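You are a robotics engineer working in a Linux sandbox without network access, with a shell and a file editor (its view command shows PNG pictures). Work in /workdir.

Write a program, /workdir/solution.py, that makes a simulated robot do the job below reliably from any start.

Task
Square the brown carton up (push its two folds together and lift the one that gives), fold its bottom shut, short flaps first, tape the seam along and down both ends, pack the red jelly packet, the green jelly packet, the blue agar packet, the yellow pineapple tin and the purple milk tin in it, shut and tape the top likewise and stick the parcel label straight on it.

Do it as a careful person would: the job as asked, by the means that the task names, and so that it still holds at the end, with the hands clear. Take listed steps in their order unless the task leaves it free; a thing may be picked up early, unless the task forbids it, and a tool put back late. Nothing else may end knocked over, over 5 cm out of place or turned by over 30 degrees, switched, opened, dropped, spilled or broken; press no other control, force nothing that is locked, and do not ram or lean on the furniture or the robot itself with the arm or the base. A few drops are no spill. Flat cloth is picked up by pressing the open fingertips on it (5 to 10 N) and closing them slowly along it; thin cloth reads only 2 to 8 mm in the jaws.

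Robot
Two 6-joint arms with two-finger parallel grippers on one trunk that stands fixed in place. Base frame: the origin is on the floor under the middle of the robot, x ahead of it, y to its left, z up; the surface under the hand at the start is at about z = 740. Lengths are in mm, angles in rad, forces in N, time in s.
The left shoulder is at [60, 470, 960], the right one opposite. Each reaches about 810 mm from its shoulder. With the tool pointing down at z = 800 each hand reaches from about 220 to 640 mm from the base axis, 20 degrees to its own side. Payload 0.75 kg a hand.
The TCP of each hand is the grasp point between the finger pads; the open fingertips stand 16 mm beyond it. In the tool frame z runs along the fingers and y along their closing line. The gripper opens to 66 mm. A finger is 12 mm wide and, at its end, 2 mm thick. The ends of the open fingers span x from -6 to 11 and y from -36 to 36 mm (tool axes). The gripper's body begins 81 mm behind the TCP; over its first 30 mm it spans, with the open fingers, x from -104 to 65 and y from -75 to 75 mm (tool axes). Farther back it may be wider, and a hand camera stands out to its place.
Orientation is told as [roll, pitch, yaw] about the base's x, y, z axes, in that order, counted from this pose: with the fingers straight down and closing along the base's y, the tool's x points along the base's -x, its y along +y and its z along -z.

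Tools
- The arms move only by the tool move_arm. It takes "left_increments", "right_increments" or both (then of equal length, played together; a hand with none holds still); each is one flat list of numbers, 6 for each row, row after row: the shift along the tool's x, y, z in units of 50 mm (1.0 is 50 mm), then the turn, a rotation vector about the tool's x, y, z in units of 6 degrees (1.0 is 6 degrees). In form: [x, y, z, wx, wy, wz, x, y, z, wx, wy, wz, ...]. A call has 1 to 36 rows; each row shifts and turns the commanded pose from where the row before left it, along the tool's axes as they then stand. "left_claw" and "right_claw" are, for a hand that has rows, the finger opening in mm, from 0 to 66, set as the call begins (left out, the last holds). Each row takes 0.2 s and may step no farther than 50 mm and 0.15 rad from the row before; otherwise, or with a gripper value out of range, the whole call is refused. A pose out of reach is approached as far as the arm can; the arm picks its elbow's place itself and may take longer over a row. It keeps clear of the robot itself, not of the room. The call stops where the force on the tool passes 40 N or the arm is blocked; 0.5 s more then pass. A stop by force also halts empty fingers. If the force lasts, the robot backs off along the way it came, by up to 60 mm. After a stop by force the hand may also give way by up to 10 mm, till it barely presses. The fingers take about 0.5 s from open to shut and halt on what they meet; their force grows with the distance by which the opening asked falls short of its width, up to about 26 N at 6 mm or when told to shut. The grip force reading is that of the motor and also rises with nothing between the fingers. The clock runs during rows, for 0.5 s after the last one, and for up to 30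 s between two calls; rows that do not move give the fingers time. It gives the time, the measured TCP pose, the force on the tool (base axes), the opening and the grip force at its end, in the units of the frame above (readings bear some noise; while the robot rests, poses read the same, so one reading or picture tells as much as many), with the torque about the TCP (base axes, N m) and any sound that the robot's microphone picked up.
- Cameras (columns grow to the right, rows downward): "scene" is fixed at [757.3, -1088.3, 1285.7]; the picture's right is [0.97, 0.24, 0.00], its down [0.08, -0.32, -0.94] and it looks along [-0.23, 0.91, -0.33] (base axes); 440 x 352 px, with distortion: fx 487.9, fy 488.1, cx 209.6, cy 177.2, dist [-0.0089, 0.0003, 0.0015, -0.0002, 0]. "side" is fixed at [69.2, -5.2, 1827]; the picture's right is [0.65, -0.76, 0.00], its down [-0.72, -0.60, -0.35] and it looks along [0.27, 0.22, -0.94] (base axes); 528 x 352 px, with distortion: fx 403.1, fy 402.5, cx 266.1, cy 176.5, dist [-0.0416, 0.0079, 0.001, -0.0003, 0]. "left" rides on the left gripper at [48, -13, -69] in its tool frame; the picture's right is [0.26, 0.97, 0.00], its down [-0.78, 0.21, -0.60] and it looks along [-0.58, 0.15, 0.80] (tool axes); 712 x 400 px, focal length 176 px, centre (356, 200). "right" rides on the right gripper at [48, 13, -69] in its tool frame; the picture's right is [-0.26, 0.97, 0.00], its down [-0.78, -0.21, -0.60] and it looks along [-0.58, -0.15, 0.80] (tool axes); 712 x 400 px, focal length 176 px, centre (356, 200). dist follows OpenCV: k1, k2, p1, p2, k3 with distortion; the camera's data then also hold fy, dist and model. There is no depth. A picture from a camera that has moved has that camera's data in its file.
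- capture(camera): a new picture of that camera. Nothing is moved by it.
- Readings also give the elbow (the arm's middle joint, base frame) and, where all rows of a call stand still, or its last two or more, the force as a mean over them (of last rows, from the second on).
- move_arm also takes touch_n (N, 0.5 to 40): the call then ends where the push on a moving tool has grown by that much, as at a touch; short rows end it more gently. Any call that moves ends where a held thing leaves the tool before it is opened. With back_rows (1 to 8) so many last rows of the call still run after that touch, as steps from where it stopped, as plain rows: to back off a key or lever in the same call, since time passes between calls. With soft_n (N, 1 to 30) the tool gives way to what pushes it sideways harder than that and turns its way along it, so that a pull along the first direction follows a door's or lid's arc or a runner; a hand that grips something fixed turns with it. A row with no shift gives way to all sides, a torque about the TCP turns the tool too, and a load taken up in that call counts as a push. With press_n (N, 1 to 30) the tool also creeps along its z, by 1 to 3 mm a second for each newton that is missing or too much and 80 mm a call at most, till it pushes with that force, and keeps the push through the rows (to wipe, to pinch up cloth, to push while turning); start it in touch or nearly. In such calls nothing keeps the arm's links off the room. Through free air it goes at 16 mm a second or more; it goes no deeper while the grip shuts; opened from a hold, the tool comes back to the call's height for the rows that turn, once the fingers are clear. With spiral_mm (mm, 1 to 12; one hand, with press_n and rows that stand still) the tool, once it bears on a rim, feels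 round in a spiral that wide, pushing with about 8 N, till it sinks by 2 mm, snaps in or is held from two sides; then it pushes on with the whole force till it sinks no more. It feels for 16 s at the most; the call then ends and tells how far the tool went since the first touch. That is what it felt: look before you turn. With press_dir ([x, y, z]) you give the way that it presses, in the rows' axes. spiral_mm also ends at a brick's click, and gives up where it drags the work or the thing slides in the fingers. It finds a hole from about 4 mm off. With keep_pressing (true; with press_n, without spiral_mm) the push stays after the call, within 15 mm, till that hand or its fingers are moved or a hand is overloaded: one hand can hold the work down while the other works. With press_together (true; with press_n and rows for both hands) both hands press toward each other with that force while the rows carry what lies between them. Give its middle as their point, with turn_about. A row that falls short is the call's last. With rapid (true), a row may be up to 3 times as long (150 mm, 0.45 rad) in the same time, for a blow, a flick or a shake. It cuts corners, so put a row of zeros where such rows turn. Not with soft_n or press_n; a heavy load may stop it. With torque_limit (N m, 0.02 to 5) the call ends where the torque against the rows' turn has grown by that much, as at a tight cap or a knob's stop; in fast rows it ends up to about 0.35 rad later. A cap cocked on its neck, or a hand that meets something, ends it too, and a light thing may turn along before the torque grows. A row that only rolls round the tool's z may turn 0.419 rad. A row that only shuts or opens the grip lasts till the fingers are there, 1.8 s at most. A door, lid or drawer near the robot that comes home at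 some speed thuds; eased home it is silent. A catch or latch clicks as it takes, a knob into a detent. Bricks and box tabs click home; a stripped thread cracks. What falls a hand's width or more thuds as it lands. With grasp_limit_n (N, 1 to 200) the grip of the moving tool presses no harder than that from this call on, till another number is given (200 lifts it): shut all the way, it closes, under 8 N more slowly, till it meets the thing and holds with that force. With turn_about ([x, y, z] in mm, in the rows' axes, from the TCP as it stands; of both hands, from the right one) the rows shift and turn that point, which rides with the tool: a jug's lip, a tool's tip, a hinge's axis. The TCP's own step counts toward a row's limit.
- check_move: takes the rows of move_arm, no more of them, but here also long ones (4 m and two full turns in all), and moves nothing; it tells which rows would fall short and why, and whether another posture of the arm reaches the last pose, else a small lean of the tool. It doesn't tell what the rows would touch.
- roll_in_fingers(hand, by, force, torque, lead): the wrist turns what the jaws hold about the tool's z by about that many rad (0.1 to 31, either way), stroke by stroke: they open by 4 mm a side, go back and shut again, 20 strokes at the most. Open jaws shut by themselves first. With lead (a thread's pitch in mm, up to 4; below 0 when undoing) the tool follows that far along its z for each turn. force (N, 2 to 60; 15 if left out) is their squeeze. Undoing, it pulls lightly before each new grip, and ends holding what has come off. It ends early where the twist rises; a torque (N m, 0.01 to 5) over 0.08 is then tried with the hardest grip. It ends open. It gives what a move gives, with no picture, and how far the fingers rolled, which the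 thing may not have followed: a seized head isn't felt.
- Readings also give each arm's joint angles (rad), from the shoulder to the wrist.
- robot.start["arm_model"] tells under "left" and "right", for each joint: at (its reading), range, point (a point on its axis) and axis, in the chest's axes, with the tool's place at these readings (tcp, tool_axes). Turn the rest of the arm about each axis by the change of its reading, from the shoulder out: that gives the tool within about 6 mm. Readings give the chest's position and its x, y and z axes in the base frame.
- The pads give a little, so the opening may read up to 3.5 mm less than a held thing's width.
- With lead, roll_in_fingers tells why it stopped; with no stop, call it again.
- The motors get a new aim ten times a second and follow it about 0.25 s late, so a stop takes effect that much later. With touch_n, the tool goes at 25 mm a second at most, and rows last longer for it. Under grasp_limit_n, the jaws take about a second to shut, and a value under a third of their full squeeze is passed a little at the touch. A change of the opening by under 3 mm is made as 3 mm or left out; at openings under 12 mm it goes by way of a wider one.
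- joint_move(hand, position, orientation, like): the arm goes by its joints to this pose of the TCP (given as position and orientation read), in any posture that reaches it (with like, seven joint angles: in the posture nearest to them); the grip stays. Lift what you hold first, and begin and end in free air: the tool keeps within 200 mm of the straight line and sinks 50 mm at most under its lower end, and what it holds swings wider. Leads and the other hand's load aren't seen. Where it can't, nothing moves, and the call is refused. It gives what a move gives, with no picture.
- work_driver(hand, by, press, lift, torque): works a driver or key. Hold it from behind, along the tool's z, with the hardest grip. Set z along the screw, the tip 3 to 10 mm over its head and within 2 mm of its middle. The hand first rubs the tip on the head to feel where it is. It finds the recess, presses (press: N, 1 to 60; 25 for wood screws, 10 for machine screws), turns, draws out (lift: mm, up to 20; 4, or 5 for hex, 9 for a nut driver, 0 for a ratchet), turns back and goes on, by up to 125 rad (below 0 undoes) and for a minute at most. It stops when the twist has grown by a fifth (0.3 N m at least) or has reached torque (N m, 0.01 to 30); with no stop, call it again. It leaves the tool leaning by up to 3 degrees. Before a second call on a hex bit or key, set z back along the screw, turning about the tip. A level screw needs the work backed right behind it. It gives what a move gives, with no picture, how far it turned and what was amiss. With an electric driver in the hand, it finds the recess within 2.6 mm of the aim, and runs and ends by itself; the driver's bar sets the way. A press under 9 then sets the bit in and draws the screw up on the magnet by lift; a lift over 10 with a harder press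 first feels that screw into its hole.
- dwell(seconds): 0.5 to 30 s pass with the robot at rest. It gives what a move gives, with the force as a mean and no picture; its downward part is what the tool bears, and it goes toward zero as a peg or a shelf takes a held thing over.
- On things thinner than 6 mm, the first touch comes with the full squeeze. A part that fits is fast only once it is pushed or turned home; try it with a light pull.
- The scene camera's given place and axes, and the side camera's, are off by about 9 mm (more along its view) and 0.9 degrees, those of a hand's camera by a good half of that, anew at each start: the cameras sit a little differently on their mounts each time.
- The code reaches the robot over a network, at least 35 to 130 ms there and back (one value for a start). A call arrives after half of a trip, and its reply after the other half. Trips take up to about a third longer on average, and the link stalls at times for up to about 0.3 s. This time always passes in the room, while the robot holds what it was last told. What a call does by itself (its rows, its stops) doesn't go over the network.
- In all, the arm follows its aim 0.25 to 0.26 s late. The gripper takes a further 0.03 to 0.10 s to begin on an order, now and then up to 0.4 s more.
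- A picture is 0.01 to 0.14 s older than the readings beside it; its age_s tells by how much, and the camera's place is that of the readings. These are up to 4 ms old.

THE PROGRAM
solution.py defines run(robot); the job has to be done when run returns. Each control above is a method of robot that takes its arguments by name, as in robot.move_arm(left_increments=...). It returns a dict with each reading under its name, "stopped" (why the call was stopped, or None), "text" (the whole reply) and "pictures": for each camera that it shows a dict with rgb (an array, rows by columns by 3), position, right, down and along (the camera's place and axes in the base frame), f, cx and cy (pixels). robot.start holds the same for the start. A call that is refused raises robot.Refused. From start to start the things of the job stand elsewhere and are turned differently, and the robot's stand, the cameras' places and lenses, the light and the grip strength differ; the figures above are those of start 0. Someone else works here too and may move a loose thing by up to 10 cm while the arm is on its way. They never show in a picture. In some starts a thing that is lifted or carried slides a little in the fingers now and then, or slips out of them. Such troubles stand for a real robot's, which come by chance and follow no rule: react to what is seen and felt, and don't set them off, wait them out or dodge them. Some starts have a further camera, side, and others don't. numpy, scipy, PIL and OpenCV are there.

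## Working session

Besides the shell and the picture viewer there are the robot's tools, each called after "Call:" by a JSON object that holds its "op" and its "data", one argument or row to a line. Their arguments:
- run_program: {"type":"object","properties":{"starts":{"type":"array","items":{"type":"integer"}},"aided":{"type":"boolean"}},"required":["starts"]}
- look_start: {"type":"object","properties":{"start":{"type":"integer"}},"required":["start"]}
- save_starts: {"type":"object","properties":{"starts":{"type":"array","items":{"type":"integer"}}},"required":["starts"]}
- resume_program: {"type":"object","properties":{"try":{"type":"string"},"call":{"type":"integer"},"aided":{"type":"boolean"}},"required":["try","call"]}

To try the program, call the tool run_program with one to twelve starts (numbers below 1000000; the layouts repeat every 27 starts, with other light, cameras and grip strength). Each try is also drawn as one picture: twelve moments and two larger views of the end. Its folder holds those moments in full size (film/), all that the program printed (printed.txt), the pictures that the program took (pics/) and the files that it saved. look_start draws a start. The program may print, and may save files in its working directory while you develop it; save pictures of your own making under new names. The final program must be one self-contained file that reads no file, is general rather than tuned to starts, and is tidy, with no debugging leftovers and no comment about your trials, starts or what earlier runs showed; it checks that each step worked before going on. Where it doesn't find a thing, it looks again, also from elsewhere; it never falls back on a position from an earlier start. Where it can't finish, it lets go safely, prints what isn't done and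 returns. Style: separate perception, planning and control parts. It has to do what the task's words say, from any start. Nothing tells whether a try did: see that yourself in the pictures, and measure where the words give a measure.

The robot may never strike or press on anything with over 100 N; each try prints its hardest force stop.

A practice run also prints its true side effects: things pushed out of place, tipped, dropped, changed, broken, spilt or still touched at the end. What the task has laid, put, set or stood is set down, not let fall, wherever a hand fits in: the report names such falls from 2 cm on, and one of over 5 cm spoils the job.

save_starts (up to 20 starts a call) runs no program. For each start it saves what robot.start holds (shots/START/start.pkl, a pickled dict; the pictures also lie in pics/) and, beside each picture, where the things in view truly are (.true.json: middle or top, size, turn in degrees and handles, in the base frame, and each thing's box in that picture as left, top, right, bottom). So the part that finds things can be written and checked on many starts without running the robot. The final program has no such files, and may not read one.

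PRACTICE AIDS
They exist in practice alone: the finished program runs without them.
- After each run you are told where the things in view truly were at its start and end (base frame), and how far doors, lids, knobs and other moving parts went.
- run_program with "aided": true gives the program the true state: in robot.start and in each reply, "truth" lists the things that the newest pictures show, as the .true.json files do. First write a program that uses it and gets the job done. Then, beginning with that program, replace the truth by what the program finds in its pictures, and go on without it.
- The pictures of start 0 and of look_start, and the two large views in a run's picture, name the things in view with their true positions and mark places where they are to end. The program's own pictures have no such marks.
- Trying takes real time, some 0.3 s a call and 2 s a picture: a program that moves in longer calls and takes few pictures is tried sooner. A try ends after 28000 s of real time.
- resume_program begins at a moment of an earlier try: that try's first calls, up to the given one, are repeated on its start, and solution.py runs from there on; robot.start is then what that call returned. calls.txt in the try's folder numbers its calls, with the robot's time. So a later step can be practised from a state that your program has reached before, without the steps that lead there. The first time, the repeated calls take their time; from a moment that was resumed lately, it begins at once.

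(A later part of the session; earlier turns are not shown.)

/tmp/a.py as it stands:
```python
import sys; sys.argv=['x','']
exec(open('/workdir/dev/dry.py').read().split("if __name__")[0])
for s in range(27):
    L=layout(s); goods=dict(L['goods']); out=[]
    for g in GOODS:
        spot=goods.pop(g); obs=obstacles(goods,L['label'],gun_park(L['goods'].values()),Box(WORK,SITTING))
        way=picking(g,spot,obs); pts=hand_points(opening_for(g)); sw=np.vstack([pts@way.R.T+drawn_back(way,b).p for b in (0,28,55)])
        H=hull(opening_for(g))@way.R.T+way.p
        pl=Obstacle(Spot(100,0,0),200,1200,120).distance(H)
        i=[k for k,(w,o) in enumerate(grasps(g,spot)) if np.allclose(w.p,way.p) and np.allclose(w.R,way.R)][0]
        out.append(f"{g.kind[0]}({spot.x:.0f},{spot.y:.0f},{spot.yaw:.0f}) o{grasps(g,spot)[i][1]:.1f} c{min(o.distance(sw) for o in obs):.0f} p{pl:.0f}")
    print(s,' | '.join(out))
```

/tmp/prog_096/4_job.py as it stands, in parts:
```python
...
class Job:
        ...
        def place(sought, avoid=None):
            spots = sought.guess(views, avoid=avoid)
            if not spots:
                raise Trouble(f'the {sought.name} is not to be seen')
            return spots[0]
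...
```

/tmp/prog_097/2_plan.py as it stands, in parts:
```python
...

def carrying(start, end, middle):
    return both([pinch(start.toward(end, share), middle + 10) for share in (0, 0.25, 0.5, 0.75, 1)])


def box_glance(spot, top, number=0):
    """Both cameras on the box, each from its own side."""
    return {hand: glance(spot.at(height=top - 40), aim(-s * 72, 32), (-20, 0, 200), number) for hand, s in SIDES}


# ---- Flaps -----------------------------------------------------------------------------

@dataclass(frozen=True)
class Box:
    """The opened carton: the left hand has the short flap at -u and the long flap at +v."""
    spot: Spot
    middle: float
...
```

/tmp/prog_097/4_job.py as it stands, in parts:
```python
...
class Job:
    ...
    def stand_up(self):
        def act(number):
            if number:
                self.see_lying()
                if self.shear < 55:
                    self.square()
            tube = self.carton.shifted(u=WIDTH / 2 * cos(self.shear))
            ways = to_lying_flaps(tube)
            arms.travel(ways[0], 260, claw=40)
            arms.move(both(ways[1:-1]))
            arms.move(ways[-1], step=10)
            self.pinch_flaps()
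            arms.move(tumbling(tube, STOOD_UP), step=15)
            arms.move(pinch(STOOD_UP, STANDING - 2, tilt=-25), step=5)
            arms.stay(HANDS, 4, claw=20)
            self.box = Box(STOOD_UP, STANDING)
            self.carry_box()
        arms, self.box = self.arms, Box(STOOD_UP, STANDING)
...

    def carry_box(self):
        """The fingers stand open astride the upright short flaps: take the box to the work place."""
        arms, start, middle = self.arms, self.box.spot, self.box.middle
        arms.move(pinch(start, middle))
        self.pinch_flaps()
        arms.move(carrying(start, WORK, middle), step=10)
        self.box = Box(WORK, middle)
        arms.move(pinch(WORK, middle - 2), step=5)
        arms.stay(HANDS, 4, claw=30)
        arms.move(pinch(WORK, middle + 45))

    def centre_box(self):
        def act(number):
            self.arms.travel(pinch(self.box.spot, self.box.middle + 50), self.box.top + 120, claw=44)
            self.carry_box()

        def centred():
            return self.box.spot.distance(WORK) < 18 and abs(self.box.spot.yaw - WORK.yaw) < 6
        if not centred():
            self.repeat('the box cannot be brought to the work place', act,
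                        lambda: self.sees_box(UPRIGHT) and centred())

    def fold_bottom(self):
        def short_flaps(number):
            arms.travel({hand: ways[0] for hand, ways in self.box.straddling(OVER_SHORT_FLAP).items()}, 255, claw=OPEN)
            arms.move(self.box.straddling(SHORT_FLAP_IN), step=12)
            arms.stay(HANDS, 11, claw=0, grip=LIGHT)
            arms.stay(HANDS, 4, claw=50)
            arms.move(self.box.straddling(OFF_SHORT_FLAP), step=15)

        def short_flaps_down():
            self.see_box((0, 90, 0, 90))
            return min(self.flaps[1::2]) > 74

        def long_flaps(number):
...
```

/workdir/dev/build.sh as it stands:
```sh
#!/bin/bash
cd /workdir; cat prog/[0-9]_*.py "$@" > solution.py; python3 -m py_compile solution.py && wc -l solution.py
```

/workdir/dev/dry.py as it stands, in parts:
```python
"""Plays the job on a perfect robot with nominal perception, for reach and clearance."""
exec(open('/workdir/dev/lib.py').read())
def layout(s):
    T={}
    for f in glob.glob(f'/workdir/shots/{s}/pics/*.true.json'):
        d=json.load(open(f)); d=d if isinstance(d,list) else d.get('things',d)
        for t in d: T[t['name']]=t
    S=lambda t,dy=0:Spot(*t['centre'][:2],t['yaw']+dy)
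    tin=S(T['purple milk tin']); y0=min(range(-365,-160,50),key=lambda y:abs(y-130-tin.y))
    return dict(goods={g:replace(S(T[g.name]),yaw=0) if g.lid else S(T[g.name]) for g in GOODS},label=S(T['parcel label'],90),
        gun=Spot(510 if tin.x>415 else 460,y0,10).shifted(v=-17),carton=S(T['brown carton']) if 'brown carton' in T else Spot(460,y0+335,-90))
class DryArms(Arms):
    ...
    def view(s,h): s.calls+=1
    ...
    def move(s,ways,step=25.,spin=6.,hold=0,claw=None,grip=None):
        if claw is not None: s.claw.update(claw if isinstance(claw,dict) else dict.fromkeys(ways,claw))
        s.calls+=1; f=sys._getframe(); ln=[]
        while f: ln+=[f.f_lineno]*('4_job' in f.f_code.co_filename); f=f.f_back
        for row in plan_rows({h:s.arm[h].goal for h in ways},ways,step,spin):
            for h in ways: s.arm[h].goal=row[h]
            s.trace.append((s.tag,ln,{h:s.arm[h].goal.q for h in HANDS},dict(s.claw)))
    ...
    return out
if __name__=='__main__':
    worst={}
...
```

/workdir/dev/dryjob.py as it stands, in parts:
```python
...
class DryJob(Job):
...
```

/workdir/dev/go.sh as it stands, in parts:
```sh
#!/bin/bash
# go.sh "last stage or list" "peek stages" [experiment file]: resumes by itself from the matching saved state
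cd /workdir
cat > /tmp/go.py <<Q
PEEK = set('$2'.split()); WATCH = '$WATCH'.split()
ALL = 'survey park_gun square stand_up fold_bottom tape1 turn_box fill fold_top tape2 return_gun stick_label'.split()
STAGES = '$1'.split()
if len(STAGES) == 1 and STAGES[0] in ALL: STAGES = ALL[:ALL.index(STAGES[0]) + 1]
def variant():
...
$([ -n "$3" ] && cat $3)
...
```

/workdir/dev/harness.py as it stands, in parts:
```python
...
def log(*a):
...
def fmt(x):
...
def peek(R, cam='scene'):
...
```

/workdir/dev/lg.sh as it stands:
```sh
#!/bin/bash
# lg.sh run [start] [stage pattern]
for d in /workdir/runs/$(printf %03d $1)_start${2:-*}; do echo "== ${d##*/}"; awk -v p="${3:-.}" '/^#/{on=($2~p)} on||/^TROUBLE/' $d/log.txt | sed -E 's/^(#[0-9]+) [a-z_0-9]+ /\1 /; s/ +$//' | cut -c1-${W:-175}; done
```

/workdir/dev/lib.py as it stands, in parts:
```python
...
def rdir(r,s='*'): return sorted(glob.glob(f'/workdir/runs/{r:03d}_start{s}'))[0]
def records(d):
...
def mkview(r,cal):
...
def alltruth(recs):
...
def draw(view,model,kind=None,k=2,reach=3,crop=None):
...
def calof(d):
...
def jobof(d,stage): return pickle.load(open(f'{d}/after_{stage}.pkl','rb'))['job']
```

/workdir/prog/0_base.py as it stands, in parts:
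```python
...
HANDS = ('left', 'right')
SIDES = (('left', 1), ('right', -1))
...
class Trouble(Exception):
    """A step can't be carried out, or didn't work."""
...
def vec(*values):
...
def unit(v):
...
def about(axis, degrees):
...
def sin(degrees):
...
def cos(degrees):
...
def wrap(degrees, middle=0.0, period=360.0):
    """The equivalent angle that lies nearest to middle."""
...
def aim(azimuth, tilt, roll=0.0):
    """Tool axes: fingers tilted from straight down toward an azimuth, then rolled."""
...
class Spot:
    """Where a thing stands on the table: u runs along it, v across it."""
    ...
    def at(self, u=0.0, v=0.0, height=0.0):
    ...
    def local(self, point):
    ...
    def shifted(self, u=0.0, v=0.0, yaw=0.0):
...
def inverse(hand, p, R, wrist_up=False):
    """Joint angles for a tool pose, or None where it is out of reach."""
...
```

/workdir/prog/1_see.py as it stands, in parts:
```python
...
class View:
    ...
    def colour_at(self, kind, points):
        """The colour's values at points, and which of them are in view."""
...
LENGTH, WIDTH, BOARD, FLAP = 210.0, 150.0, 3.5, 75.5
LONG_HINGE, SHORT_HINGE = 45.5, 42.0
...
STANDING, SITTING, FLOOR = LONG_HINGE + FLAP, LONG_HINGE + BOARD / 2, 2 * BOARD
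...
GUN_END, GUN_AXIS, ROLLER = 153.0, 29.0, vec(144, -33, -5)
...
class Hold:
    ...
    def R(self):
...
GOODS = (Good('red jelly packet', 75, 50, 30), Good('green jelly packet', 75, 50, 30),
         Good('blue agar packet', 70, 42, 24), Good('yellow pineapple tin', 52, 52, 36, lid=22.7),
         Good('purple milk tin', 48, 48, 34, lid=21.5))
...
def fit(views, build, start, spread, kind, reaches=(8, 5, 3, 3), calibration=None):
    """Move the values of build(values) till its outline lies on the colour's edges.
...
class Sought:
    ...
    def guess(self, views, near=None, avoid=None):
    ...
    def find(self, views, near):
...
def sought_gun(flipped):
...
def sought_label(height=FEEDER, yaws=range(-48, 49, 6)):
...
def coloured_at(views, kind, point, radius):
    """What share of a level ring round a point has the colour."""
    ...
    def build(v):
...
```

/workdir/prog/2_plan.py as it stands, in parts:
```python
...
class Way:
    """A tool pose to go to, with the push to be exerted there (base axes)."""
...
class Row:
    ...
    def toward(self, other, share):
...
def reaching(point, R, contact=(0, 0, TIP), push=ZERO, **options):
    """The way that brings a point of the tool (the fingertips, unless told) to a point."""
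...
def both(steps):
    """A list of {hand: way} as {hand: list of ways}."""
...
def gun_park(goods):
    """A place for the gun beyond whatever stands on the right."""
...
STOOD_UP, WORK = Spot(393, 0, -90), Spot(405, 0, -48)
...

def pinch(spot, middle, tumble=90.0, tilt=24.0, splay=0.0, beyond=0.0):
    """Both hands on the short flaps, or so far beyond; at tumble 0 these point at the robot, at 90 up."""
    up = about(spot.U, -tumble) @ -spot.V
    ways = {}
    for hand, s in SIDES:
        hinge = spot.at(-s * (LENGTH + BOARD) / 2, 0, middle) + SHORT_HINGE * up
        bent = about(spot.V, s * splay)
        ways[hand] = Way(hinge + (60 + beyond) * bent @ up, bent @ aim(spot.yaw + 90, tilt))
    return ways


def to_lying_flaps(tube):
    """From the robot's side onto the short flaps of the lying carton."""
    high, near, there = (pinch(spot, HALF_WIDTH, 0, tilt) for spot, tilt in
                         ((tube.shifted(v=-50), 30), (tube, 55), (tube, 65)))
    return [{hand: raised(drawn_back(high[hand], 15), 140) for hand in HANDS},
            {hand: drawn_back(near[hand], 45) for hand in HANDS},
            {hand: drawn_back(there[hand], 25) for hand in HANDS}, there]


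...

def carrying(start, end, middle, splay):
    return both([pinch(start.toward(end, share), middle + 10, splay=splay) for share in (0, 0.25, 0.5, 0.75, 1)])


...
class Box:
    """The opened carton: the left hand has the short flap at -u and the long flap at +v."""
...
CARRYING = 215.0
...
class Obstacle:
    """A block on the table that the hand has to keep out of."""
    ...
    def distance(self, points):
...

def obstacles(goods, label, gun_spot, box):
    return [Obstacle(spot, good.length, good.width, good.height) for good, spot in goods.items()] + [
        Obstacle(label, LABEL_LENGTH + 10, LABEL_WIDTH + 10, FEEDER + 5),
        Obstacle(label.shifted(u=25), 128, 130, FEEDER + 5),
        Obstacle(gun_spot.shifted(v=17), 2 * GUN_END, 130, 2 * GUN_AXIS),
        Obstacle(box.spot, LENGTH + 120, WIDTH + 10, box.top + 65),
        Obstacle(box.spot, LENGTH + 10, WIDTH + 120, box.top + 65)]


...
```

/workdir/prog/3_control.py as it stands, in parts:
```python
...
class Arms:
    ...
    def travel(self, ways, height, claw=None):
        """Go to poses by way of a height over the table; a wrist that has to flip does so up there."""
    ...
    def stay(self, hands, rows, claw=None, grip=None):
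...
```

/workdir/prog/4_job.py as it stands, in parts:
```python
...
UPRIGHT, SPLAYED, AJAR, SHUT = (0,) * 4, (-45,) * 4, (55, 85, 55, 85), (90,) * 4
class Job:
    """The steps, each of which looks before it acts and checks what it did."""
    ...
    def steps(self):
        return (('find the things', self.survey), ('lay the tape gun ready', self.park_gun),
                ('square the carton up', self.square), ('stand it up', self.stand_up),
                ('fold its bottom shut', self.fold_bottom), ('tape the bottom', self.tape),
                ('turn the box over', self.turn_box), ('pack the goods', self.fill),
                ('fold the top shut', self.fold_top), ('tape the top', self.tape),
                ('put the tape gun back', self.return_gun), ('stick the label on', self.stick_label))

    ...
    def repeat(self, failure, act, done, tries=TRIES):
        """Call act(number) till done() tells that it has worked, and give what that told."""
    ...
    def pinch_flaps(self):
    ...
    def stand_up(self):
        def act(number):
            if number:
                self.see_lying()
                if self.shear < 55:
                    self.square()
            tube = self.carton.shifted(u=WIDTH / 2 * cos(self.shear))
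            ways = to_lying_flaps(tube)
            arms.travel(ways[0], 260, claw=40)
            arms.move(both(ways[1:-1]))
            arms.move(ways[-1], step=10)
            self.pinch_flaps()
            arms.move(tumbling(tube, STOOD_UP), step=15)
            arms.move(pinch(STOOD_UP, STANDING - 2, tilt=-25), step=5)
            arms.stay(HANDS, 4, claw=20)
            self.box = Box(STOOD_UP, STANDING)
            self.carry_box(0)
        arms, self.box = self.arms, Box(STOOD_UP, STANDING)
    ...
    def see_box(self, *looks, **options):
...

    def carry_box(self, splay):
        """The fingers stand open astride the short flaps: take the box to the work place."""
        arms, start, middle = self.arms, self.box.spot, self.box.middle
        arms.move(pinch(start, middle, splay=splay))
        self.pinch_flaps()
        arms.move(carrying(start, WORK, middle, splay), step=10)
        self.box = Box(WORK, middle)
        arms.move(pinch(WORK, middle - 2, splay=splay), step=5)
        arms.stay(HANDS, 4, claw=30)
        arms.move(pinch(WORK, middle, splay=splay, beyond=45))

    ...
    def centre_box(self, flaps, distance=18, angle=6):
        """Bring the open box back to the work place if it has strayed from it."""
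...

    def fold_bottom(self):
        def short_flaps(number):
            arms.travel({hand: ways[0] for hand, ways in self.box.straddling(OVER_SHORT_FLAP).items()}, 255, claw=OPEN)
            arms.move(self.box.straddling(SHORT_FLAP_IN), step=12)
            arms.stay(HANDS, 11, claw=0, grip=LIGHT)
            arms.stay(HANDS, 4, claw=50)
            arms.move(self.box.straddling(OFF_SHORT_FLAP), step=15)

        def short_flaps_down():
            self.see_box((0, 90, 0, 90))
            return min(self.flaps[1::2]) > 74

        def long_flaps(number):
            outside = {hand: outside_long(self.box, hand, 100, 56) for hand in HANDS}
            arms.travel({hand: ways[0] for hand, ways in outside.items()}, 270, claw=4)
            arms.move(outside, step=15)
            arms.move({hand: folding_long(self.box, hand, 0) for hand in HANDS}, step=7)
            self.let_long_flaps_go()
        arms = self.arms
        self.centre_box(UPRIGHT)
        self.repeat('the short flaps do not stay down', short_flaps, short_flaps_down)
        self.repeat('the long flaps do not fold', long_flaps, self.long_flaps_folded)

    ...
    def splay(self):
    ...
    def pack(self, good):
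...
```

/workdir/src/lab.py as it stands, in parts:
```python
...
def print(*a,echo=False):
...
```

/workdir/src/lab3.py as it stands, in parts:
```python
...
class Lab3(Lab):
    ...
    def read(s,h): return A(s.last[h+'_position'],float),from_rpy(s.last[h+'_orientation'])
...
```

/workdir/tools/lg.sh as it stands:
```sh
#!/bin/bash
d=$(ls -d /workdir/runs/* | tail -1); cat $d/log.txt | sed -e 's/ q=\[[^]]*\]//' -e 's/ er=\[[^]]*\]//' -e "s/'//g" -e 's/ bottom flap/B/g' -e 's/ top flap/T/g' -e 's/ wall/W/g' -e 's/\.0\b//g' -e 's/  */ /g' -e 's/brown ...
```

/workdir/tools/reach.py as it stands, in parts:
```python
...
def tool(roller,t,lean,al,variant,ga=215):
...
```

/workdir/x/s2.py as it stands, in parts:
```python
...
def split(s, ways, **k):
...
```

View /workdir/shots/4/pics/000_scene.png

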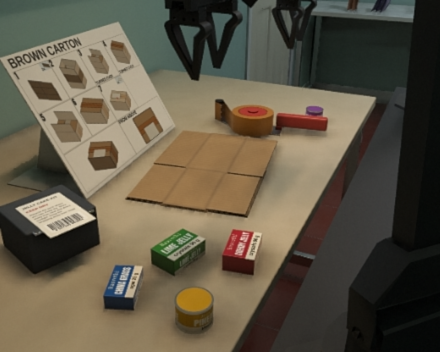

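```bash
cd /workdir && python3 - <<'E'
s=open('prog/2_plan.py').read()
s=s.replace("""def obstacles(goods, label, gun_spot, box):
    return [Obstacle(spot, good.length, good.width, good.height) for good, spot in goods.items()] + [
""","""PLATFORM = Obstacle(Spot(100, 0, 0), 200, 1200, 115)


def obstacles(goods, label, gun_spot, box):
    return [Obstacle(spot, good.length, good.width, good.height) for good, spot in goods.items()] + [
        PLATFORM,
""")
open('prog/2_plan.py','w').write(s)
E
python3 /tmp/a.py | sed -n '5p;8p;23p'
cat > /tmp/b.py <<'E'
exec(open('/workdir/dev/lib.py').read())
from multiprocessing import Pool
def one(d):
    out=[]
    try: cal=calof(d); recs=records(d)
    except Exception as e: return [f'{d} {e}']
    T=alltruth(recs); t=T['parcel label']; t0=[r['seen']['parcel label'] for r in recs if 'parcel label' in r['seen']][0]
    sv=[mkview(r,cal) for r in recs if r['tag']=='survey' and r['cam'] in HANDS]
    g=sought_label().guess(sv)
    S=Spot(*t0['centre'][:2],t0['yaw']+90)
    out.append(f"{d[-12:]} survey "+' '.join(f'{x.x-S.x:.0f},{x.y-S.y:.0f},{x.yaw-S.yaw:.0f}' for x in g))
    for r in recs:
        if r['tag']=='stick_label' and r['cam'] in HANDS and 'parcel label' in r['seen']:
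            t=r['seen']['parcel label']; v=mkview(r,cal); S=Spot(*t['centre'][:2],t['yaw']+90)
            onbox=t['centre'][2]>825
            so=sought_label(95.5,range(-90,90,6)) if onbox else sought_label()
            f=so.find([v],S)
            out.append(f"{r['cam'][0]}{r['n']}{'B' if onbox else ''}:"+('None' if f is None else f'{f.x-S.x:.0f},{f.y-S.y:.0f},{wrap(f.yaw-S.yaw,0,180):.0f}'))
    return out
with Pool(6) as p:
    for o in p.imap(one,sorted(glob.glob('/workdir/runs/097_*')+glob.glob('/workdir/runs/096_*'))): print(' '.join(o))
E
nproc; time python3 /tmp/b.py
```

```text
4 r(306,181,-79) o1.5 c4 p13 | g(397,225,-103) o0.5 c14 p129 | b(428,332,-68) o0.0 c36 p142 | y(312,337,0) o0.0 c31 p31 | p(370,-501,0) o1.3 c16 p90
7 r(299,198,-99) o0.8 c13 p13 | g(414,221,-92) o0.5 c12 p140 | b(407,323,-88) o0.0 c15 p131 | y(320,332,0) o0.0 c39 p39 | p(369,-496,0) o1.3 c16 p89
22 r(324,194,-108) o3.2 c7 p25 | g(403,228,-87) o0.0 c7 p124 | b(424,354,-99) o0.0 c41 p147 | y(310,335,0) o0.0 c29 p29 | p(398,-493,0) o1.3 c15 p118
2
096_start100 survey 0,-6,1
096_start106 survey -4,3,1
096_start112 survey 5,-4,2 l305:4,-4,-1 l310B:None r319B:1,-1,-0
096_start117 survey 6,-5,-1
096_start122 survey 14,-1,-3 44,-7,-3 l324:10,-0,-0 l329B:None r338B:11,2,-1
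096_start128 survey 1,0,-2
097_start135 survey 6,-5,1 l344:None r345:-8,2,47 l348:5,-5,-0 l350:7,-6,-1 l352:4,-5,-1 l354:5,-6,-0 l356:5,-5,-0 l358:5,-6,-0 l360:7,-5,-0 l362:5,-5,-0 l364:7,-6,-0 l366:4,-5,-0 l368:5,-6,-0 l370:7,-5,-0 l372:5,-6,-0 l374:7,-6,-0 r388B:0,-4,-0
097_start136 survey 7,-2,1 l322:None r323:4,-4,0 l326:7,-2,-0 l328:8,-2,-0 l330:7,-2,-0 r338:5,-2,-1 r340:5,-0,1 r342:5,-3,-1 r344:9,1,-0 r346:3,-1,1 r348:5,-1,1 l350:6,-2,-0 r356:5,-5,0 r358:6,0,-0 r360:12,-7,0 r362:9,2,-2 r364:4,-2,-3 r366:5,-1,2 r371:5,-3,-0 r373:6,-1,-0 r375:14,2,0 r377:8,1,-1 r379:4,-1,1 r381:5,0,1
097_start137 survey 2,1,1 l322:None r323:0,-6,-2 l326:1,0,0 r340B:-1,1,0
097_start138 survey 9,2,-1 l328:None r329:None l332:9,1,-0 r346B:7,2,-0
097_start141 survey 3,2,0
097_start143 survey -3,0,-1
097_start145 survey -2,5,-2 l324:None r325:-4,-1,1 l328:-3,6,1 r342B:1,5,1
097_start146 survey -1,-1,1 l323:None r324:None l327:-3,-2,-0 r341B:-3,1,-0
097_start147 survey -14,9,1
097_start148 survey -6,3,-2 l323:None r324:-9,3,1 l327:-8,3,1 r341B:-2,4,0
097_start156 survey -8,1,-1 22,-7,-1 l334:None r335:-20,13,47 l338:-8,2,1 r352B:-5,3,1
097_start161 survey 6,1,-1 l334:4,0,-0 r335:3,0,1 l338:6,0,0 r352B:6,1,0
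real	0m24.661s
user	0m45.306s
sys	0m2.598s
```

```bash
cd /workdir && cat > /tmp/c.py <<'E'
exec(open('/workdir/dev/lib.py').read())
from multiprocessing import Pool
def cells_of(view, good, spot):
    cells = np.array([[spot.at(u, v, FLOOR + good.height) for u in range(-100, 101, 4)] for v in range(-70, 71, 4)])
    value, shown = view.colour_at(good.kind, cells)
    return int(cv2.morphologyEx(((value > 0.7) & shown).astype(np.uint8), cv2.MORPH_OPEN, np.ones((3, 3), np.uint8)).sum())
def one(d):
    out={g.kind:([],[]) for g in GOODS}
    try: cal=calof(d); recs=records(d); box=jobof(d,'turn_box')['box']
    except Exception as e: return f'{d} {e}'
    spot=Spot(*box[1][0][1]); T={}
    for r in recs:
        T.update(r['seen'])
        if r['tag']!='fill' or r['cam'] not in HANDS: continue
        v=mkview(r,cal)
        if np.linalg.norm(v.tool.p+v.tool.R@vec(-20,0,200)-spot.at(height=110))>60: continue
        for g in GOODS:
            if g.name not in T: continue
            c=vec(*T[g.name]['centre']); l=spot.local(c); inside=abs(l[0])<110 and abs(l[1])<80
            if r['cam']==('right' if g.kind=='purple' else 'left'): out[g.kind][0 if inside else 1].append(cells_of(v,g,spot))
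    return d[-12:]+' '+' | '.join(f"{k[0]} in{a[:2]} out{max(b,default=-1)}" for k,(a,b) in out.items())
with Pool(2) as p:
    for o in p.imap(one,sorted(glob.glob('/workdir/runs/097_*')+glob.glob('/workdir/runs/096_*'))): print(o)
E
time python3 /tmp/c.py
```

```text
096_start100 r in[] out0 | g in[] out0 | b in[] out0 | y in[] out0 | p in[] out0
096_start106 r in[] out0 | g in[] out0 | b in[] out0 | y in[] out0 | p in[] out0
096_start112 r in[] out0 | g in[] out0 | b in[] out0 | y in[] out0 | p in[] out0
096_start117 r in[] out0 | g in[] out0 | b in[] out0 | y in[] out0 | p in[] out0
096_start122 r in[] out0 | g in[] out0 | b in[] out0 | y in[] out0 | p in[] out0
096_start128 r in[] out0 | g in[] out0 | b in[] out0 | y in[] out0 | p in[] out0
097_start135 r in[129, 130] out0 | g in[114, 120] out0 | b in[63, 61] out0 | y in[109] out15 | p in[108] out0
097_start136 r in[104, 90] out0 | g in[122, 107] out0 | b in[48, 50] out0 | y in[73] out0 | p in[97] out0
097_start137 r in[112, 92] out0 | g in[104, 111] out0 | b in[55, 56] out0 | y in[92] out0 | p in[100] out0
097_start138 r in[124, 129] out0 | g in[137, 115] out0 | b in[60, 59] out0 | y in[95] out0 | p in[113] out0
097_start141 r in[89, 102] out0 | g in[42, 52] out0 | b in[43, 41] out0 | y in[88] out0 | p in[38] out0
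097_start143 r in[102, 52] out0 | g in[] out0 | b in[] out0 | y in[] out37 | p in[] out0
097_start145 r in[93, 108] out0 | g in[126, 108] out0 | b in[46, 42] out0 | y in[86] out0 | p in[109] out0
097_start146 r in[119, 132] out0 | g in[100, 129] out0 | b in[69, 47] out0 | y in[97] out10 | p in[124] out0
097_start147 r in[93, 0] out0 | g in[59, 45] out0 | b in[94, 86] out0 | y in[95] out0 | p in[24] out0
097_start148 r in[153, 108] out0 | g in[103, 100] out0 | b in[52, 51] out0 | y in[85] out0 | p in[114] out0
097_start156 r in[93, 78] out0 | g in[145, 126] out0 | b in[62, 57] out0 | y in[96] out0 | p in[111] out0
097_start161 r in[95, 128] out0 | g in[136, 131] out0 | b in[60, 62] out0 | y in[] out15 | p in[117] out0
real	0m9.104s
user	0m16.056s
sys	0m1.318s
```

```bash
cd /workdir && cat > /tmp/d.py <<'E'
import sys; sys.argv=['x','']
exec(open('/workdir/dev/dry.py').read().split("if __name__")[0])
L=layout(0)
def trial(stage,spot,middle,pre=None):
    job=DryJob(L); job.box=Box(spot,middle); job.flaps=np.array(SPLAYED if stage!='tape' else AJAR); job.gun=job.gun_place=gun_park(L['goods'].values()); job.flipped=True
    job.arms.tag=stage
    if stage!='centre': job.centre_box=lambda *a:None
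    job.box_is_near=lambda *a: True if stage!='centre' else job.box.spot==WORK
    job.let_go=lambda: (_ for _ in ()).throw(Trouble(repr(sys.exc_info()[1])[:60]))
    try: job.centre_box(SPLAYED) if stage=='centre' else getattr(job,stage)()
    except Trouble as e: return 'X'
    return '.'
import io,contextlib
for stage,offs,yaws in (('centre',(0,40,70),(-25,-12,0,12,25)),('fold_top',(0,26),(-9,-6,0,6,9)),('tape',(0,30),(-14,-10,0,10,14)),('fill',(30,),(-9,9))):
    print(stage)
    for r in offs:
        for a in ((0,90,180,270) if r else (0,)):
            with contextlib.redirect_stdout(io.StringIO()): o=''.join(trial(stage,Spot(WORK.x+r*cos(a),WORK.y+r*sin(a),WORK.yaw+y),SITTING) for y in yaws)
            print('  ',r,a,o)
E
time python3 /tmp/d.py
```

```text
centre
   0 0 XX..X
   40 0 XXXXX
   40 90 XXXXX
   40 180 XX..X
   40 270 XXXXX
   70 0 XXXXX
   70 90 XXXXX
   70 180 XX..X
   70 270 XXXXX
fold_top
   0 0 .....
   26 0 .....
   26 90 .....
   26 180 .....
   26 270 .....
tape
   0 0 ....X
   30 0 XX.XX
   30 90 X...X
   30 180 .....
   30 270 X...X
fill
   30 0 ..
   30 90 ..
   30 180 ..
   30 270 ..
real	0m10.786s
user	0m10.836s
sys	0m0.059s
```

```bash
cd /workdir && WATCH="tin packet" dev/go.sh stick_label ""
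```

```text
2378 solution.py
```

```bash
cd /workdir && python3 - <<'E'
s=open('prog/2_plan.py').read()
a=s.index("def pinch(spot"); b=s.index("def to_lying_flaps")
s=s[:a]+'''def pinch(spot, middle, tumble=90.0, tilt=24.0, beyond=0.0):
    """Both hands on the short flaps, or so far beyond; at tumble 0 these point at the robot, at 90 up."""
    up = about(spot.U, -tumble) @ -spot.V
    return {hand: Way(spot.at(-s * (LENGTH + BOARD) / 2, 0, middle) + (SHORT_HINGE + 60 + beyond) * up,
                      aim(spot.yaw + 90, tilt)) for hand, s in SIDES}


'''+s[b:]
s=s.replace('''def carrying(start, end, middle, splay):
    return both([pinch(start.toward(end, share), middle + 10, splay=splay) for share in (0, 0.25, 0.5, 0.75, 1)])
''','''def carrying(start, end, middle):
    return both([pinch(start.toward(end, share), middle + 10) for share in (0, 0.25, 0.5, 0.75, 1)])


def in_corners(spot, height, inset, spread=0.0):
    """Closed fingers inside two opposite corners of the open box, pushing outward."""
    return {hand: reaching(spot.at(-s * (LENGTH / 2 - inset), s * (WIDTH / 2 - inset), height),
                           aim(spot.yaw - WORK.yaw, 0), push=s * spread * unit(spot.V - spot.U))
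            for hand, s in SIDES}


def sliding(start, end):
    return both([in_corners(start, 62, 32)] + [in_corners(start.toward(end, k / 4), 62, 13, 4) for k in range(5)]
                + [in_corners(end, 62, 30), in_corners(end, 130, 32)])
''')
open('prog/2_plan.py','w').write(s)
s=open('prog/4_job.py').read()
a=s.index("    def carry_box(self"); b=s.index("    def fold_bottom")
s=s[:a]+'''    def carry_box(self):
        """The fingers stand open astride the upright short flaps: take the box to the work place."""
        arms, start, middle = self.arms, self.box.spot, self.box.middle
        arms.move(pinch(start, middle))
        self.pinch_flaps()
        arms.move(carrying(start, WORK, middle), step=10)
        self.box = Box(WORK, middle)
        arms.move(pinch(WORK, middle - 2), step=5)
        arms.stay(HANDS, 4, claw=30)
        arms.move(pinch(WORK, middle, beyond=45))

    def box_is_near(self, distance, angle):
        return self.box.spot.distance(WORK) < distance and abs(self.box.spot.yaw - WORK.yaw) < angle

    def centre_box(self, flaps, distance=18, angle=6):
        """Bring the open box back to the work place if it has strayed from it."""
        def act(number):
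            box = self.box
            if flaps == UPRIGHT:
                arms.travel(pinch(box.spot, box.middle, beyond=50), box.top + 120, claw=44)
                self.carry_box()
            else:
                arms.travel(in_corners(box.spot, 130, 32), CARRYING, claw=4)
                arms.move(sliding(box.spot, WORK), step=7)
                self.box = replace(box, spot=WORK)

        def done():
            self.see_box(flaps)
            return self.box_is_near(distance, angle)
        arms = self.arms
        if not self.box_is_near(distance, angle):
            self.repeat('the box cannot be brought to the work place', act, done)

'''+s[b:]
s=s.replace("self.carry_box(0)","self.carry_box()")
open('prog/4_job.py','w').write(s)
E
python3 /tmp/d.py | head -11
cat > /tmp/e1.py <<'E'
def fill(self):
    self.splay()
    for n, good in enumerate(GOODS):
        self.pack(good)
        if n in (1, 4):
            to = Spot(WORK.x + 40, WORK.y + 30, WORK.yaw + 20) if n == 1 else Spot(WORK.x - 20, WORK.y - 45, WORK.yaw - 20)
            log('DISPLACE', fmt(to))
            self.arms.travel(in_corners(self.box.spot, 130, 32), CARRYING, claw=4)
            self.arms.move(sliding(self.box.spot, to), step=7)
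            self.see_box(SPLAYED); peek(self.arms.robot)
Job.fill = fill
E
WATCH="tin packet" dev/go.sh stick_label "" /tmp/e1.py
```

```text
centre
   0 0 .....
   40 0 ....X
   40 90 ....X
   40 180 .....
   40 270 .....
   70 0 ...XX
   70 90 ...XX
   70 180 .....
   70 270 .....
fold_top
2402 solution.py
```

```bash
cd /workdir && python3 - <<'E'
s=open('prog/2_plan.py').read()
s=s.replace('''spot.at(-s * (LENGTH / 2 - inset), s * (WIDTH / 2 - inset), height),
                           aim(spot.yaw - WORK.yaw, 0), push''','''spot.at(-s * (LENGTH / 2 - inset - 3), s * (WIDTH / 2 - inset), height),
                           aim(spot.yaw + 48 - s * 45, 14, -s * 45), push''')
open('prog/2_plan.py','w').write(s)
E
python3 /tmp/d.py | head -11; python3 - <<'E'
exec(open('/workdir/dev/lib.py').read())
for h,w in in_corners(WORK,62,13).items(): print(h,w.p,w.R.T,inverse(h,w.p,w.R))
E
```

```text
centre
   0 0 .....
   40 0 .....
   40 90 .....
   40 180 .....
   40 270 .....
   70 0 .....
   70 90 .....
   70 180 .....
   70 270 .....
fold_top
left [388.79 110.36 817.52] [[-0.99 -0.01 -0.17]
 [ 0.01  0.99 -0.17]
 [ 0.17 -0.17 -0.97]] [-0.84  0.51  1.7   0.02  0.68 -0.85]
right [ 415.74 -110.36  817.52] [[-0.99  0.01 -0.17]
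 [-0.01  0.99  0.17]
 [ 0.17  0.17 -0.97]] [ 0.79  0.56  1.61 -0.    0.72  0.79]
```

```bash
cd /workdir && WATCH="tin packet" dev/go.sh stick_label "" /tmp/e1.py
```

```text
2402 solution.py
```

Call:
{"op": "resume_program", "data": {
  "try": "097_start147",
  "call": 185,
  "aided": true
}}

```text
start 147: the program ran to its end; ended at 1093 s after 265 calls; force stops 1, the hardest at 42 N; side effects: none; picture: runs/101_start147/film.png
truly, at the start (base frame, mm): red jelly packet middle [393.0, 280.0, 755.0], turned -98.0 degrees; brown carton inside top [443.0, 34.0, 818.0], turned -91.0 degrees; green jelly packet middle [465.0, 260.0, 755.0], turned -90.0 degrees; blue agar packet middle [460.0, 370.0, 752.0], turned -89.0 degrees; yellow pineapple tin middle [370.0, 399.0, 758.0], turned -107.0 degrees; purple milk tin middle [435.0, -427.0, 757.0], turned -86.0 degrees; parcel label middle [596.0, 315.0, 815.0], turned -115.0 degrees; brown carton back bottom flap middle [397.0, -116.0, 751.0], turned to 0.0 degrees (shut 90.0, open 0.0); brown carton right bottom flap middle [401.0, -146.0, 744.0], turned to -0.0 degrees (shut 90.0, open 0.0); brown carton front bottom flap middle [399.0, 34.0, 742.0], turned to 0.0 degrees (shut 90.0, open 0.0); brown carton left bottom flap middle [403.0, 64.0, 748.0], turned to 0.0 degrees (shut 90.0, open 0.0); brown carton back wall middle [481.0, -117.0, 751.0], turned to 178.0 degrees (shut 90.0, open 0.0); brown carton right wall middle [481.0, -147.0, 744.0], turned to 2.0 degrees (shut 90.0, open 0.0); brown carton left wall middle [483.0, 63.0, 748.0], turned to 2.0 degrees (shut 90.0, open 0.0); brown carton back top flap middle [565.0, -118.0, 751.0], turned to 0.0 degrees (shut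 90.0, open 0.0); brown carton front top flap middle [566.0, 32.0, 742.0], turned to 0.0 degrees (shut 90.0, open 0.0)
truly, at the end (base frame, mm): brown carton middle [466.0, 38.0, 787.0], turned -53.0 degrees; red jelly packet middle [472.0, -36.0, 762.0], turned -53.0 degrees; brown carton inside top [405.0, -9.0, 748.0], turned -53.0 degrees; green jelly packet middle [414.0, -82.0, 762.0], turned -62.0 degrees; blue agar packet middle [348.0, 14.0, 759.0], turned -53.0 degrees; yellow pineapple tin middle [398.0, 66.0, 765.0], turned -86.0 degrees; purple milk tin middle [418.0, 6.0, 761.0], turned -76.0 degrees; parcel label middle [596.0, 315.0, 815.0], turned -115.0 degrees; red tape gun middle [340.0, -350.0, 769.0], turned 11.0 degrees; brown carton back wall middle [348.0, -61.0, 787.0], turned to 92.5 degrees (shut 90.0, open 0.0); label feeder middle [620.0, 304.0, 777.0], turned -115.0 degrees; brown carton right wall middle [472.0, -96.0, 787.0], turned to 87.5 degrees (shut 90.0, open 0.0); brown carton back top flap middle [379.0, -37.0, 833.0], turned to 90.3 degrees (shut 90.0, open 0.0); brown carton right top flap middle [448.0, -67.0, 829.0], turned to 90.0 degrees (shut 90.0, open 0.0); brown carton back bottom flap middle [379.0, -37.0, 742.0], turned to 90.1 degrees (shut 90.0, open 0.0); brown carton left top flap middle [367.0, 44.0, 829.0], turned to 90.0 degrees (shut 90.0, open 0.0)
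truly, parts that move: brown carton back bottom flap turns from 90 (shut) to 0 (open) degrees: 0 at the start, -0.1 to 90.6 on the way, 90.1 at the end; brown carton right bottom flap turns from 90 (shut) to 0 (open) degrees: -0 at the start, -0.8 to 172 on the way, 89.8 at the end; brown carton front bottom flap turns from 90 (shut) to 0 (open) degrees: 0 at the start, -1.1 to 90.6 on the way, 90.1 at the end; brown carton left bottom flap turns from 90 (shut) to 0 (open) degrees: 0 at the start, -1 to 172 on the way, 89.8 at the end; brown carton back wall turns from 90 (shut) to 0 (open) degrees: 178 at the start, 45 to 178 on the way, 92.5 at the end; brown carton right wall turns from 90 (shut) to 0 (open) degrees: 2 at the start, 2 to 135 on the way, 87.5 at the end; brown carton left wall turns from 90 (shut) to 0 (open) degrees: 2 at the start, 2 to 135 on the way, 87.5 at the end; brown carton back top flap turns from 90 (shut) to 0 (open) degrees: 0 at the start, -81 to 90.3 on the way, 90.3 at the end
fill 297; fold_top 322; tape2 362; TROUBLE return_gun Trouble('the tape gun cannot be turned over')
```

```bash
cd /workdir && W=190 dev/lg.sh 101 147 "fill" | grep -n -E -A14 "DISPLACE" | cut -c1-260 | head -70; dev/lg.sh 101 147 "return_gun" | tail -75
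```

```text
51:DISPLACE (445,30,-28)
52-#236 l [395 105 886] e[0 2 0] F[0 -1 3] g4/0 | r [425 -64 885] e[-1 -1 -1] F[0 2 3] g4/0
53-#238 l [400 104 885] e[0 1 0] F[1 0 -5] g4/0 | r [485 -45 886] e[0 0 0] F[2 2 -5] g4/0
54-#239 l [375 138 1005] e[0 1 -2] F[8 -6 1] g66/0 | r [373 -96 1006] e[-2 2 -1] F[7 5 1] g66/0
55-   fit card None
56-   fit card [438  30 -31  93 -42 -42 -38 -36] m0.94 n320 s0.4
57-      T [486.0, 89.0, 787.0] y-32 t90 sh 87 b:?,?,?,94 t:-37,-41,-42,-37 red jelly packet[517.0, 21.0, 762.0] y-32.0 t0 green jelly packet[481.0, -42.0, 762.0] y-41.0 t0 blue agar packet[460
58-#243 l [395 106 884] e[-1 2 -2] F[-1 2 1] g5/0 | r [472 -47 888] e[-2 -1 2] F[1 0 4] g4/0
59-#245 l [386 84 885] e[-1 1 -1] F[-1 0 -6] g5/0 | r [419 -83 887] e[2 0 1] F[1 1 -5] g4/0
60-#246 l [366 117 1005] e[-1 0 -2] F[8 -6 2] g66/0 | r [366 -116 1006] e[-1 1 -1] F[7 7 1] g66/0
61-   fit card [395   2 -51  93 -40 -41 -38 -37] m0.94 n281 s0.4
62-#249 l [446 388 846] e[-2 1 -2] F[2 -1 4] g66/0
63-   fit blue [446 379 -89] m0.68 n60 s0.6
64-#251 l [443 398 814] e[-3 1 -3] F[-2 1 3] g54/0
65-#252 l [443 391 760] e[-3 1 -3] F[-2 1 3] g54/0
--
104:DISPLACE (385,-45,-68)
105-#291 l [367 105 885] e[-1 2 -1] F[0 -1 3] g4/0 | r [388 -67 884] e[0 -1 -1] F[0 1 2] g4/0
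106-#293 l [397 41 885] e[0 2 -1] F[2 -3 -4] g4/0 | r [368 -129 886] e[0 -1 0] F[1 1 -5] g4/0
107-#294 l [343 138 1006] e[0 3 -1] F[7 -7 2] g66/0 | r [344 -99 1008] e[1 0 1] F[6 7 0] g66/0
108-   fit card None
109-   fit card [376 -39 -72  93 -40 -39 -39 -38] m0.90 n297 s0.5
110-      T [458.0, -19.0, 787.0] y-72 t90 sh 87 b:?,90,?,? t:-37,-40,-42,-37 red jelly packet[438.0, -90.0, 762.0] y-73.0 t0 green jelly packet[369.0, -114.0, 762.0] y-82.0 t0 blue agar packet[
111-DONE fill 297 [458.0, -19.0, 787.0] y-72 t90 sh 87 b:90,90,90,90 t:-37,-40,-42,-37
112-TROUBLE return_gun Trouble('the tape gun cannot be turned over')
#387 r [253 -376 780] e[3 -3 0] F[-5 -2 2] g22/12
#388 r [253 -376 780] e[4 -4 0] F[-5 -1 1] g55/0
#389 r [254 -377 841] e[4 -4 1] F[0 0 -5] g55/0
#390 r [266 -375 860] e[2 -5 1] F[0 1 4] g66/0
   fit gun None
   fit gun [ 169 -393   11] m0.89 n58 s0.7
#392 r [266 -379 859] e[3 -4 0] F[1 0 4] g66/0
   fit gun None
   fit gun [ 169 -392   11] m0.92 n54 s0.7
#394 r [259 -379 819] e[2 -5 1] F[1 1 4] g54/0
#395 r [257 -381 773] e[0 -6 0] F[1 2 4] g51/0
#396 r [256 -381 772] e[-1 -6 -1] F[1 1 2] g22/10
#397 r [135 -405 979] e[5 -6 0] F[7 3 -4] g22/12
#398 r [134 -405 980] e[4 -6 1] F[5 2 -3] g22/32
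#399 r [132 -402 1034] e[2 -4 0] F[1 -1 -7] g22/32
#400 r [440 -341 983] e[3 -4 1] F[0 0 0] g22/32
#401 r [252 -377 781] e[3 -4 1] F[-4 -1 1] g22/13
#402 r [253 -376 780] e[4 -4 0] F[-3 0 2] g55/0
#403 r [253 -377 841] e[4 -4 1] F[0 0 -6] g55/0
#404 r [270 -372 858] e[5 -3 -1] F[1 2 4] g66/0
   fit gun None
   fit gun [ 171 -394   12] m0.88 n59 s0.7
#406 r [268 -380 860] e[4 -5 1] F[2 1 4] g66/0
   fit gun None
   fit gun [ 170 -393   11] m0.93 n56 s0.7
#408 r [262 -380 819] e[3 -5 1] F[2 0 3] g54/0
#409 r [261 -380 773] e[2 -5 0] F[2 1 4] g52/0
#410 r [260 -381 772] e[1 -5 -1] F[-2 -1 1] g22/10
#411 r [137 -407 980] e[6 -7 1] F[6 2 -3] g22/11
#412 r [136 -407 979] e[5 -7 0] F[6 1 -2] g22/32
#413 r [133 -405 1035] e[2 -4 1] F[1 0 -8] g22/32
#414 r [441 -340 982] e[4 -3 0] F[-1 0 -1] g22/33
#415 r [252 -377 780] e[3 -4 0] F[-5 -2 3] g22/12
#416 r [253 -377 780] e[4 -4 0] F[-3 -2 1] g55/0
#417 r [253 -376 841] e[3 -4 1] F[-1 1 -4] g55/0
#418 r [267 -375 859] e[3 -5 0] F[-1 0 2] g66/0
   fit gun None
   fit gun [ 169 -393   11] m0.88 n58 s0.7
#420 r [263 -380 862] e[1 -5 3] F[0 0 2] g66/0
   fit gun None
   fit gun [ 169 -393   11] m0.90 n53 s0.7
#422 r [258 -381 820] e[1 -6 2] F[0 0 3] g54/0
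#423 r [258 -380 773] e[2 -5 0] F[2 1 5] g51/0
#424 r [257 -381 772] e[0 -5 -1] F[1 0 3] g22/9
#425 r [135 -407 979] e[5 -6 0] F[8 2 -4] g22/12
#426 r [134 -407 979] e[5 -7 0] F[8 3 -3] g22/32
#427 r [131 -406 1034] e[1 -6 0] F[1 1 -7] g22/32
#428 r [439 -338 986] e[1 -1 4] F[-1 1 0] g22/31
#429 r [252 -377 782] e[3 -5 2] F[-4 -2 2] g22/11
#430 r [252 -377 781] e[3 -5 1] F[-3 -2 3] g55/0
#431 r [251 -377 841] e[2 -5 1] F[1 -1 -5] g55/0
#432 r [268 -374 861] e[3 -5 2] F[0 1 3] g66/0
   fit gun None
   fit gun [ 168 -395   12] m0.88 n58 s0.7
#434 r [264 -382 858] e[3 -6 -1] F[0 0 4] g66/0
   fit gun None
   fit gun [ 167 -395   11] m0.88 n53 s0.7
#436 r [258 -382 819] e[2 -5 1] F[1 0 4] g54/0
#437 r [257 -382 773] e[2 -5 0] F[1 0 4] g51/0
#438 r [255 -382 772] e[-1 -5 -1] F[2 1 2] g22/10
#439 r [133 -409 980] e[5 -7 1] F[7 1 -3] g22/11
#440 r [133 -409 980] e[4 -7 1] F[7 2 -4] g22/32
#441 r [131 -408 1036] e[2 -6 2] F[2 0 -8] g22/32
#442 r [439 -342 985] e[2 -5 3] F[0 0 0] g22/32
#443 r [252 -378 781] e[3 -5 1] F[-3 -1 3] g22/10
#444 r [253 -377 781] e[4 -5 1] F[-3 -3 0] g55/0
#445 r [252 -376 841] e[3 -3 1] F[1 -1 -5] g55/0
#446 r [266 -374 859] e[2 -5 0] F[0 1 3] g66/0
   fit gun None
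   fit gun [ 170 -396   11] m0.91 n61 s0.8
#448 r [266 -382 862] e[4 -5 3] F[0 1 3] g66/0
   fit gun None
   fit gun [ 170 -395   11] m0.92 n54 s0.7
TROUBLE return_gun Trouble('the tape gun cannot be turned over')
      T  red jelly packet[472.0, -36.0, 762.0] y-53.0 t0 green jelly packet[414.0, -82.0, 762.0] y-62.0 t0 blue agar packet[348.0, 14.0, 759.0] y-53.0 t0 yellow pineapple tin[
```

```bash
cd /workdir && dev/lg.sh 101 147 "return_gun" | head -32; cat > /tmp/e.py <<'E'
exec(open('/workdir/dev/lib.py').read())
d=rdir(101); cal=calof(rdir(97,147)); recs=[r for r in records(d) if r['tag']=='return_gun' and r['cam']=='right']
ims=[]
for r in recs[:6]:
    v=mkview(r,cal); t=r['seen'].get('red tape gun'); print(r['n'],t and (t['centre'],t['yaw']))
    if t is None: continue
    S=Spot(*t['centre'][:2],t['yaw']).shifted(v=-17)
    so=sought_gun(False); g=so.guess([v],S); print([astuple(x) for x in g])
    for x in g+[S]:
        f=fit([v],lambda q:so.build(Spot(*q)),astuple(x),(10,10,10),'gun',(7,5,3,3)); print('  ',f.values,round(f.match,2),f.count,f.spread, coloured_at([v],'gun',f.spot.at(39,27,GUN_AXIS+26),22))
    ims.append(draw(v,so.build(f.spot),'gun',k=2,crop=(180,0,530,260)))
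cv2.imwrite('view/m.png',np.hstack(ims[1:3]))
E
python3 /tmp/e.py
```

```text
== 101_start147
#363 l [421 382 1067] e[1 4 1] F[-7 1 -4] g66/0
#364 r [582 -559 858] e[2 -6 -1] F[2 -1 2] g66/0
   fit gun None
   fit gun [ 484 -557    1] m0.97 n64 s0.8
#366 r [576 -559 818] e[2 -3 0] F[0 0 3] g54/0
#367 r [576 -559 772] e[2 -3 -1] F[2 0 2] g52/0
#368 r [575 -559 769] e[1 -3 -4] F[2 0 3] g22/10
#369 r [449 -560 978] e[5 -3 -1] F[11 -2 -3] g22/11
#370 r [447 -560 979] e[3 -3 0] F[3 -1 -6] g22/32
#371 r [449 -562 1034] e[5 -4 0] F[2 -1 -8] g22/33
#372 r [440 -341 984] e[2 -4 2] F[-1 -1 0] g22/32
#373 r [251 -377 781] e[2 -4 1] F[-7 -4 12] g22/13
#374 r [253 -377 780] e[4 -4 -1] F[-5 -1 2] g55/0
#375 r [253 -377 839] e[4 -4 -1] F[1 0 -6] g55/0
#376 r [266 -374 859] e[2 -4 0] F[1 1 5] g66/0
   fit gun None
   fit gun [ 162 -395   12] m0.86 n57 s0.7
#378 r [257 -381 858] e[3 -5 -1] F[0 0 4] g66/0
   fit gun None
   fit gun [ 161 -395   12] m0.85 n50 s0.7
#380 r [252 -383 818] e[3 -6 0] F[1 1 3] g54/0
#381 r [252 -382 774] e[3 -5 1] F[0 0 4] g51/0
#382 r [250 -383 773] e[1 -6 0] F[1 2 4] g22/10
#383 r [129 -408 980] e[6 -5 1] F[8 3 -4] g22/11
#384 r [128 -409 980] e[6 -6 1] F[7 3 -5] g22/32
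#385 r [125 -409 1034] e[3 -6 0] F[2 2 -8] g22/32
#386 r [441 -339 984] e[4 -2 2] F[0 1 0] g22/33
#387 r [253 -376 780] e[3 -3 0] F[-5 -2 2] g22/12
#388 r [253 -376 780] e[4 -4 0] F[-5 -1 1] g55/0
#389 r [254 -377 841] e[4 -4 1] F[0 0 -5] g55/0
#390 r [266 -375 860] e[2 -5 1] F[0 1 4] g66/0
365 ([489.0, -549.0, 767.0], 180.0)
[(np.float64(647.0), np.float64(-556.0), 0), (np.float64(599.0), np.float64(-534.0), 24), (np.float64(469.0), np.float64(-688.0), -90)]
   [ 651.26 -554.76    0.74] 0.57 64 [0.78 0.57 0.22] 0.0
   [ 605.29 -555.27    0.82] 0.47 36 [0.88 0.57 0.4 ] 0.0
   [ 465.4  -691.03  -93.85] 0.06 3 [5.91 3.41 7.85] 0.9333333333333333
   [ 489. -532.  180.] 0.0 0 [10. 10. 10.] 0.0
377 ([332.0, -348.0, 769.0], 11.0)
[(np.float64(263.24375292140127), np.float64(-506.6876621186102), 84), (np.float64(215.24375292140127), np.float64(-342.6876621186102), -90), (np.float64(205.24375292140127), np.float64(-434.6876621186102), -78)]
   [ 266.49 -504.18   83.86] 0.21 18 [0.78 0.69 0.31] 0.6666666666666666
   [ 216.82 -346.61  -89.22] 0.14 16 [0.6  0.66 0.26] 0.8333333333333334
   [ 209.94 -433.45  -72.12] 0.09 6 [0.55 0.64 0.46] 0.6666666666666666
   [ 325.44 -360.93   11.94] 0.69 68 [0.69 0.56 0.18] 0.0
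379 ([332.0, -348.0, 769.0], 11.0)
[(np.float64(207.24375292140127), np.float64(-348.6876621186102), -90), (np.float64(259.24375292140127), np.float64(-504.6876621186102), 84), (np.float64(199.24375292140127), np.float64(-440.6876621186102), -78)]
   [ 208.83 -353.32  -88.63] 0.21 23 [0.56 0.63 0.21] 0.9444444444444444
   [ 262.73 -510.33   82.63] 0.23 20 [0.57 0.66 0.2 ] 0.7777777777777778
   [ 204.02 -437.78  -75.2 ] 0.16 11 [0.54 0.63 0.37] 0.7777777777777778
   [ 327.06 -360.89   11.64] 0.63 63 [0.53 0.61 0.25] 0.0
391 ([340.0, -347.0, 769.0], 11.0)
[(np.float64(215.24375292140127), np.float64(-343.6876621186102), -90), (np.float64(263.24375292140127), np.float64(-501.6876621186102), 84), (np.float64(261.24375292140127), np.float64(-423.6876621186102), 84)]
   [ 216.75 -348.28  -88.84] 0.2 22 [0.6  0.77 0.24] 0.8888888888888888
   [ 266.44 -505.23   83.64] 0.2 18 [1.12 0.86 0.5 ] 0.6666666666666666
   [ 250.61 -417.66   89.61] 0.34 38 [0.67 0.7  0.27] 0.6666666666666666
   [ 333.82 -359.83   11.31] 0.6 66 [0.54 0.57 0.21] 0.0
393 ([340.0, -347.0, 769.0], 11.0)
[(np.float64(213.24375292140127), np.float64(-345.6876621186102), -90), (np.float64(263.24375292140127), np.float64(-501.6876621186102), 84), (np.float64(261.24375292140127), np.float64(-427.6876621186102), 84)]
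   [ 216.51 -351.51  -88.8 ] 0.21 23 [0.63 0.76 0.26] 0.8888888888888888
   [ 249.76 -495.38   90.63] 0.36 36 [0.61 0.64 0.25] 0.5
   [ 255.   -421.95   87.38] 0.2 22 [0.54 0.67 0.19] 0.6666666666666666
   [ 333.49 -359.89   11.21] 0.62 60 [0.54 0.61 0.27] 0.0
405 ([341.0, -347.0, 769.0], 11.0)
[(np.float64(264.24375292140127), np.float64(-501.6876621186102), 84), (np.float64(218.24375292140127), np.float64(-341.6876621186102), -90), (np.float64(210.24375292140127), np.float64(-433.6876621186102), -78)]
   [ 252.14 -493.29   90.61] 0.33 34 [0.66 0.83 0.27] 0.5
   [ 220.81 -344.49  -90.9 ] 0.24 27 [0.61 0.65 0.23] 0.7777777777777778
   [ 214.04 -430.21  -74.49] 0.11 8 [0.54 0.62 0.35] 0.6111111111111112
   [ 336.27 -359.86   11.7 ] 0.59 65 [0.55 0.55 0.19] 0.0
```

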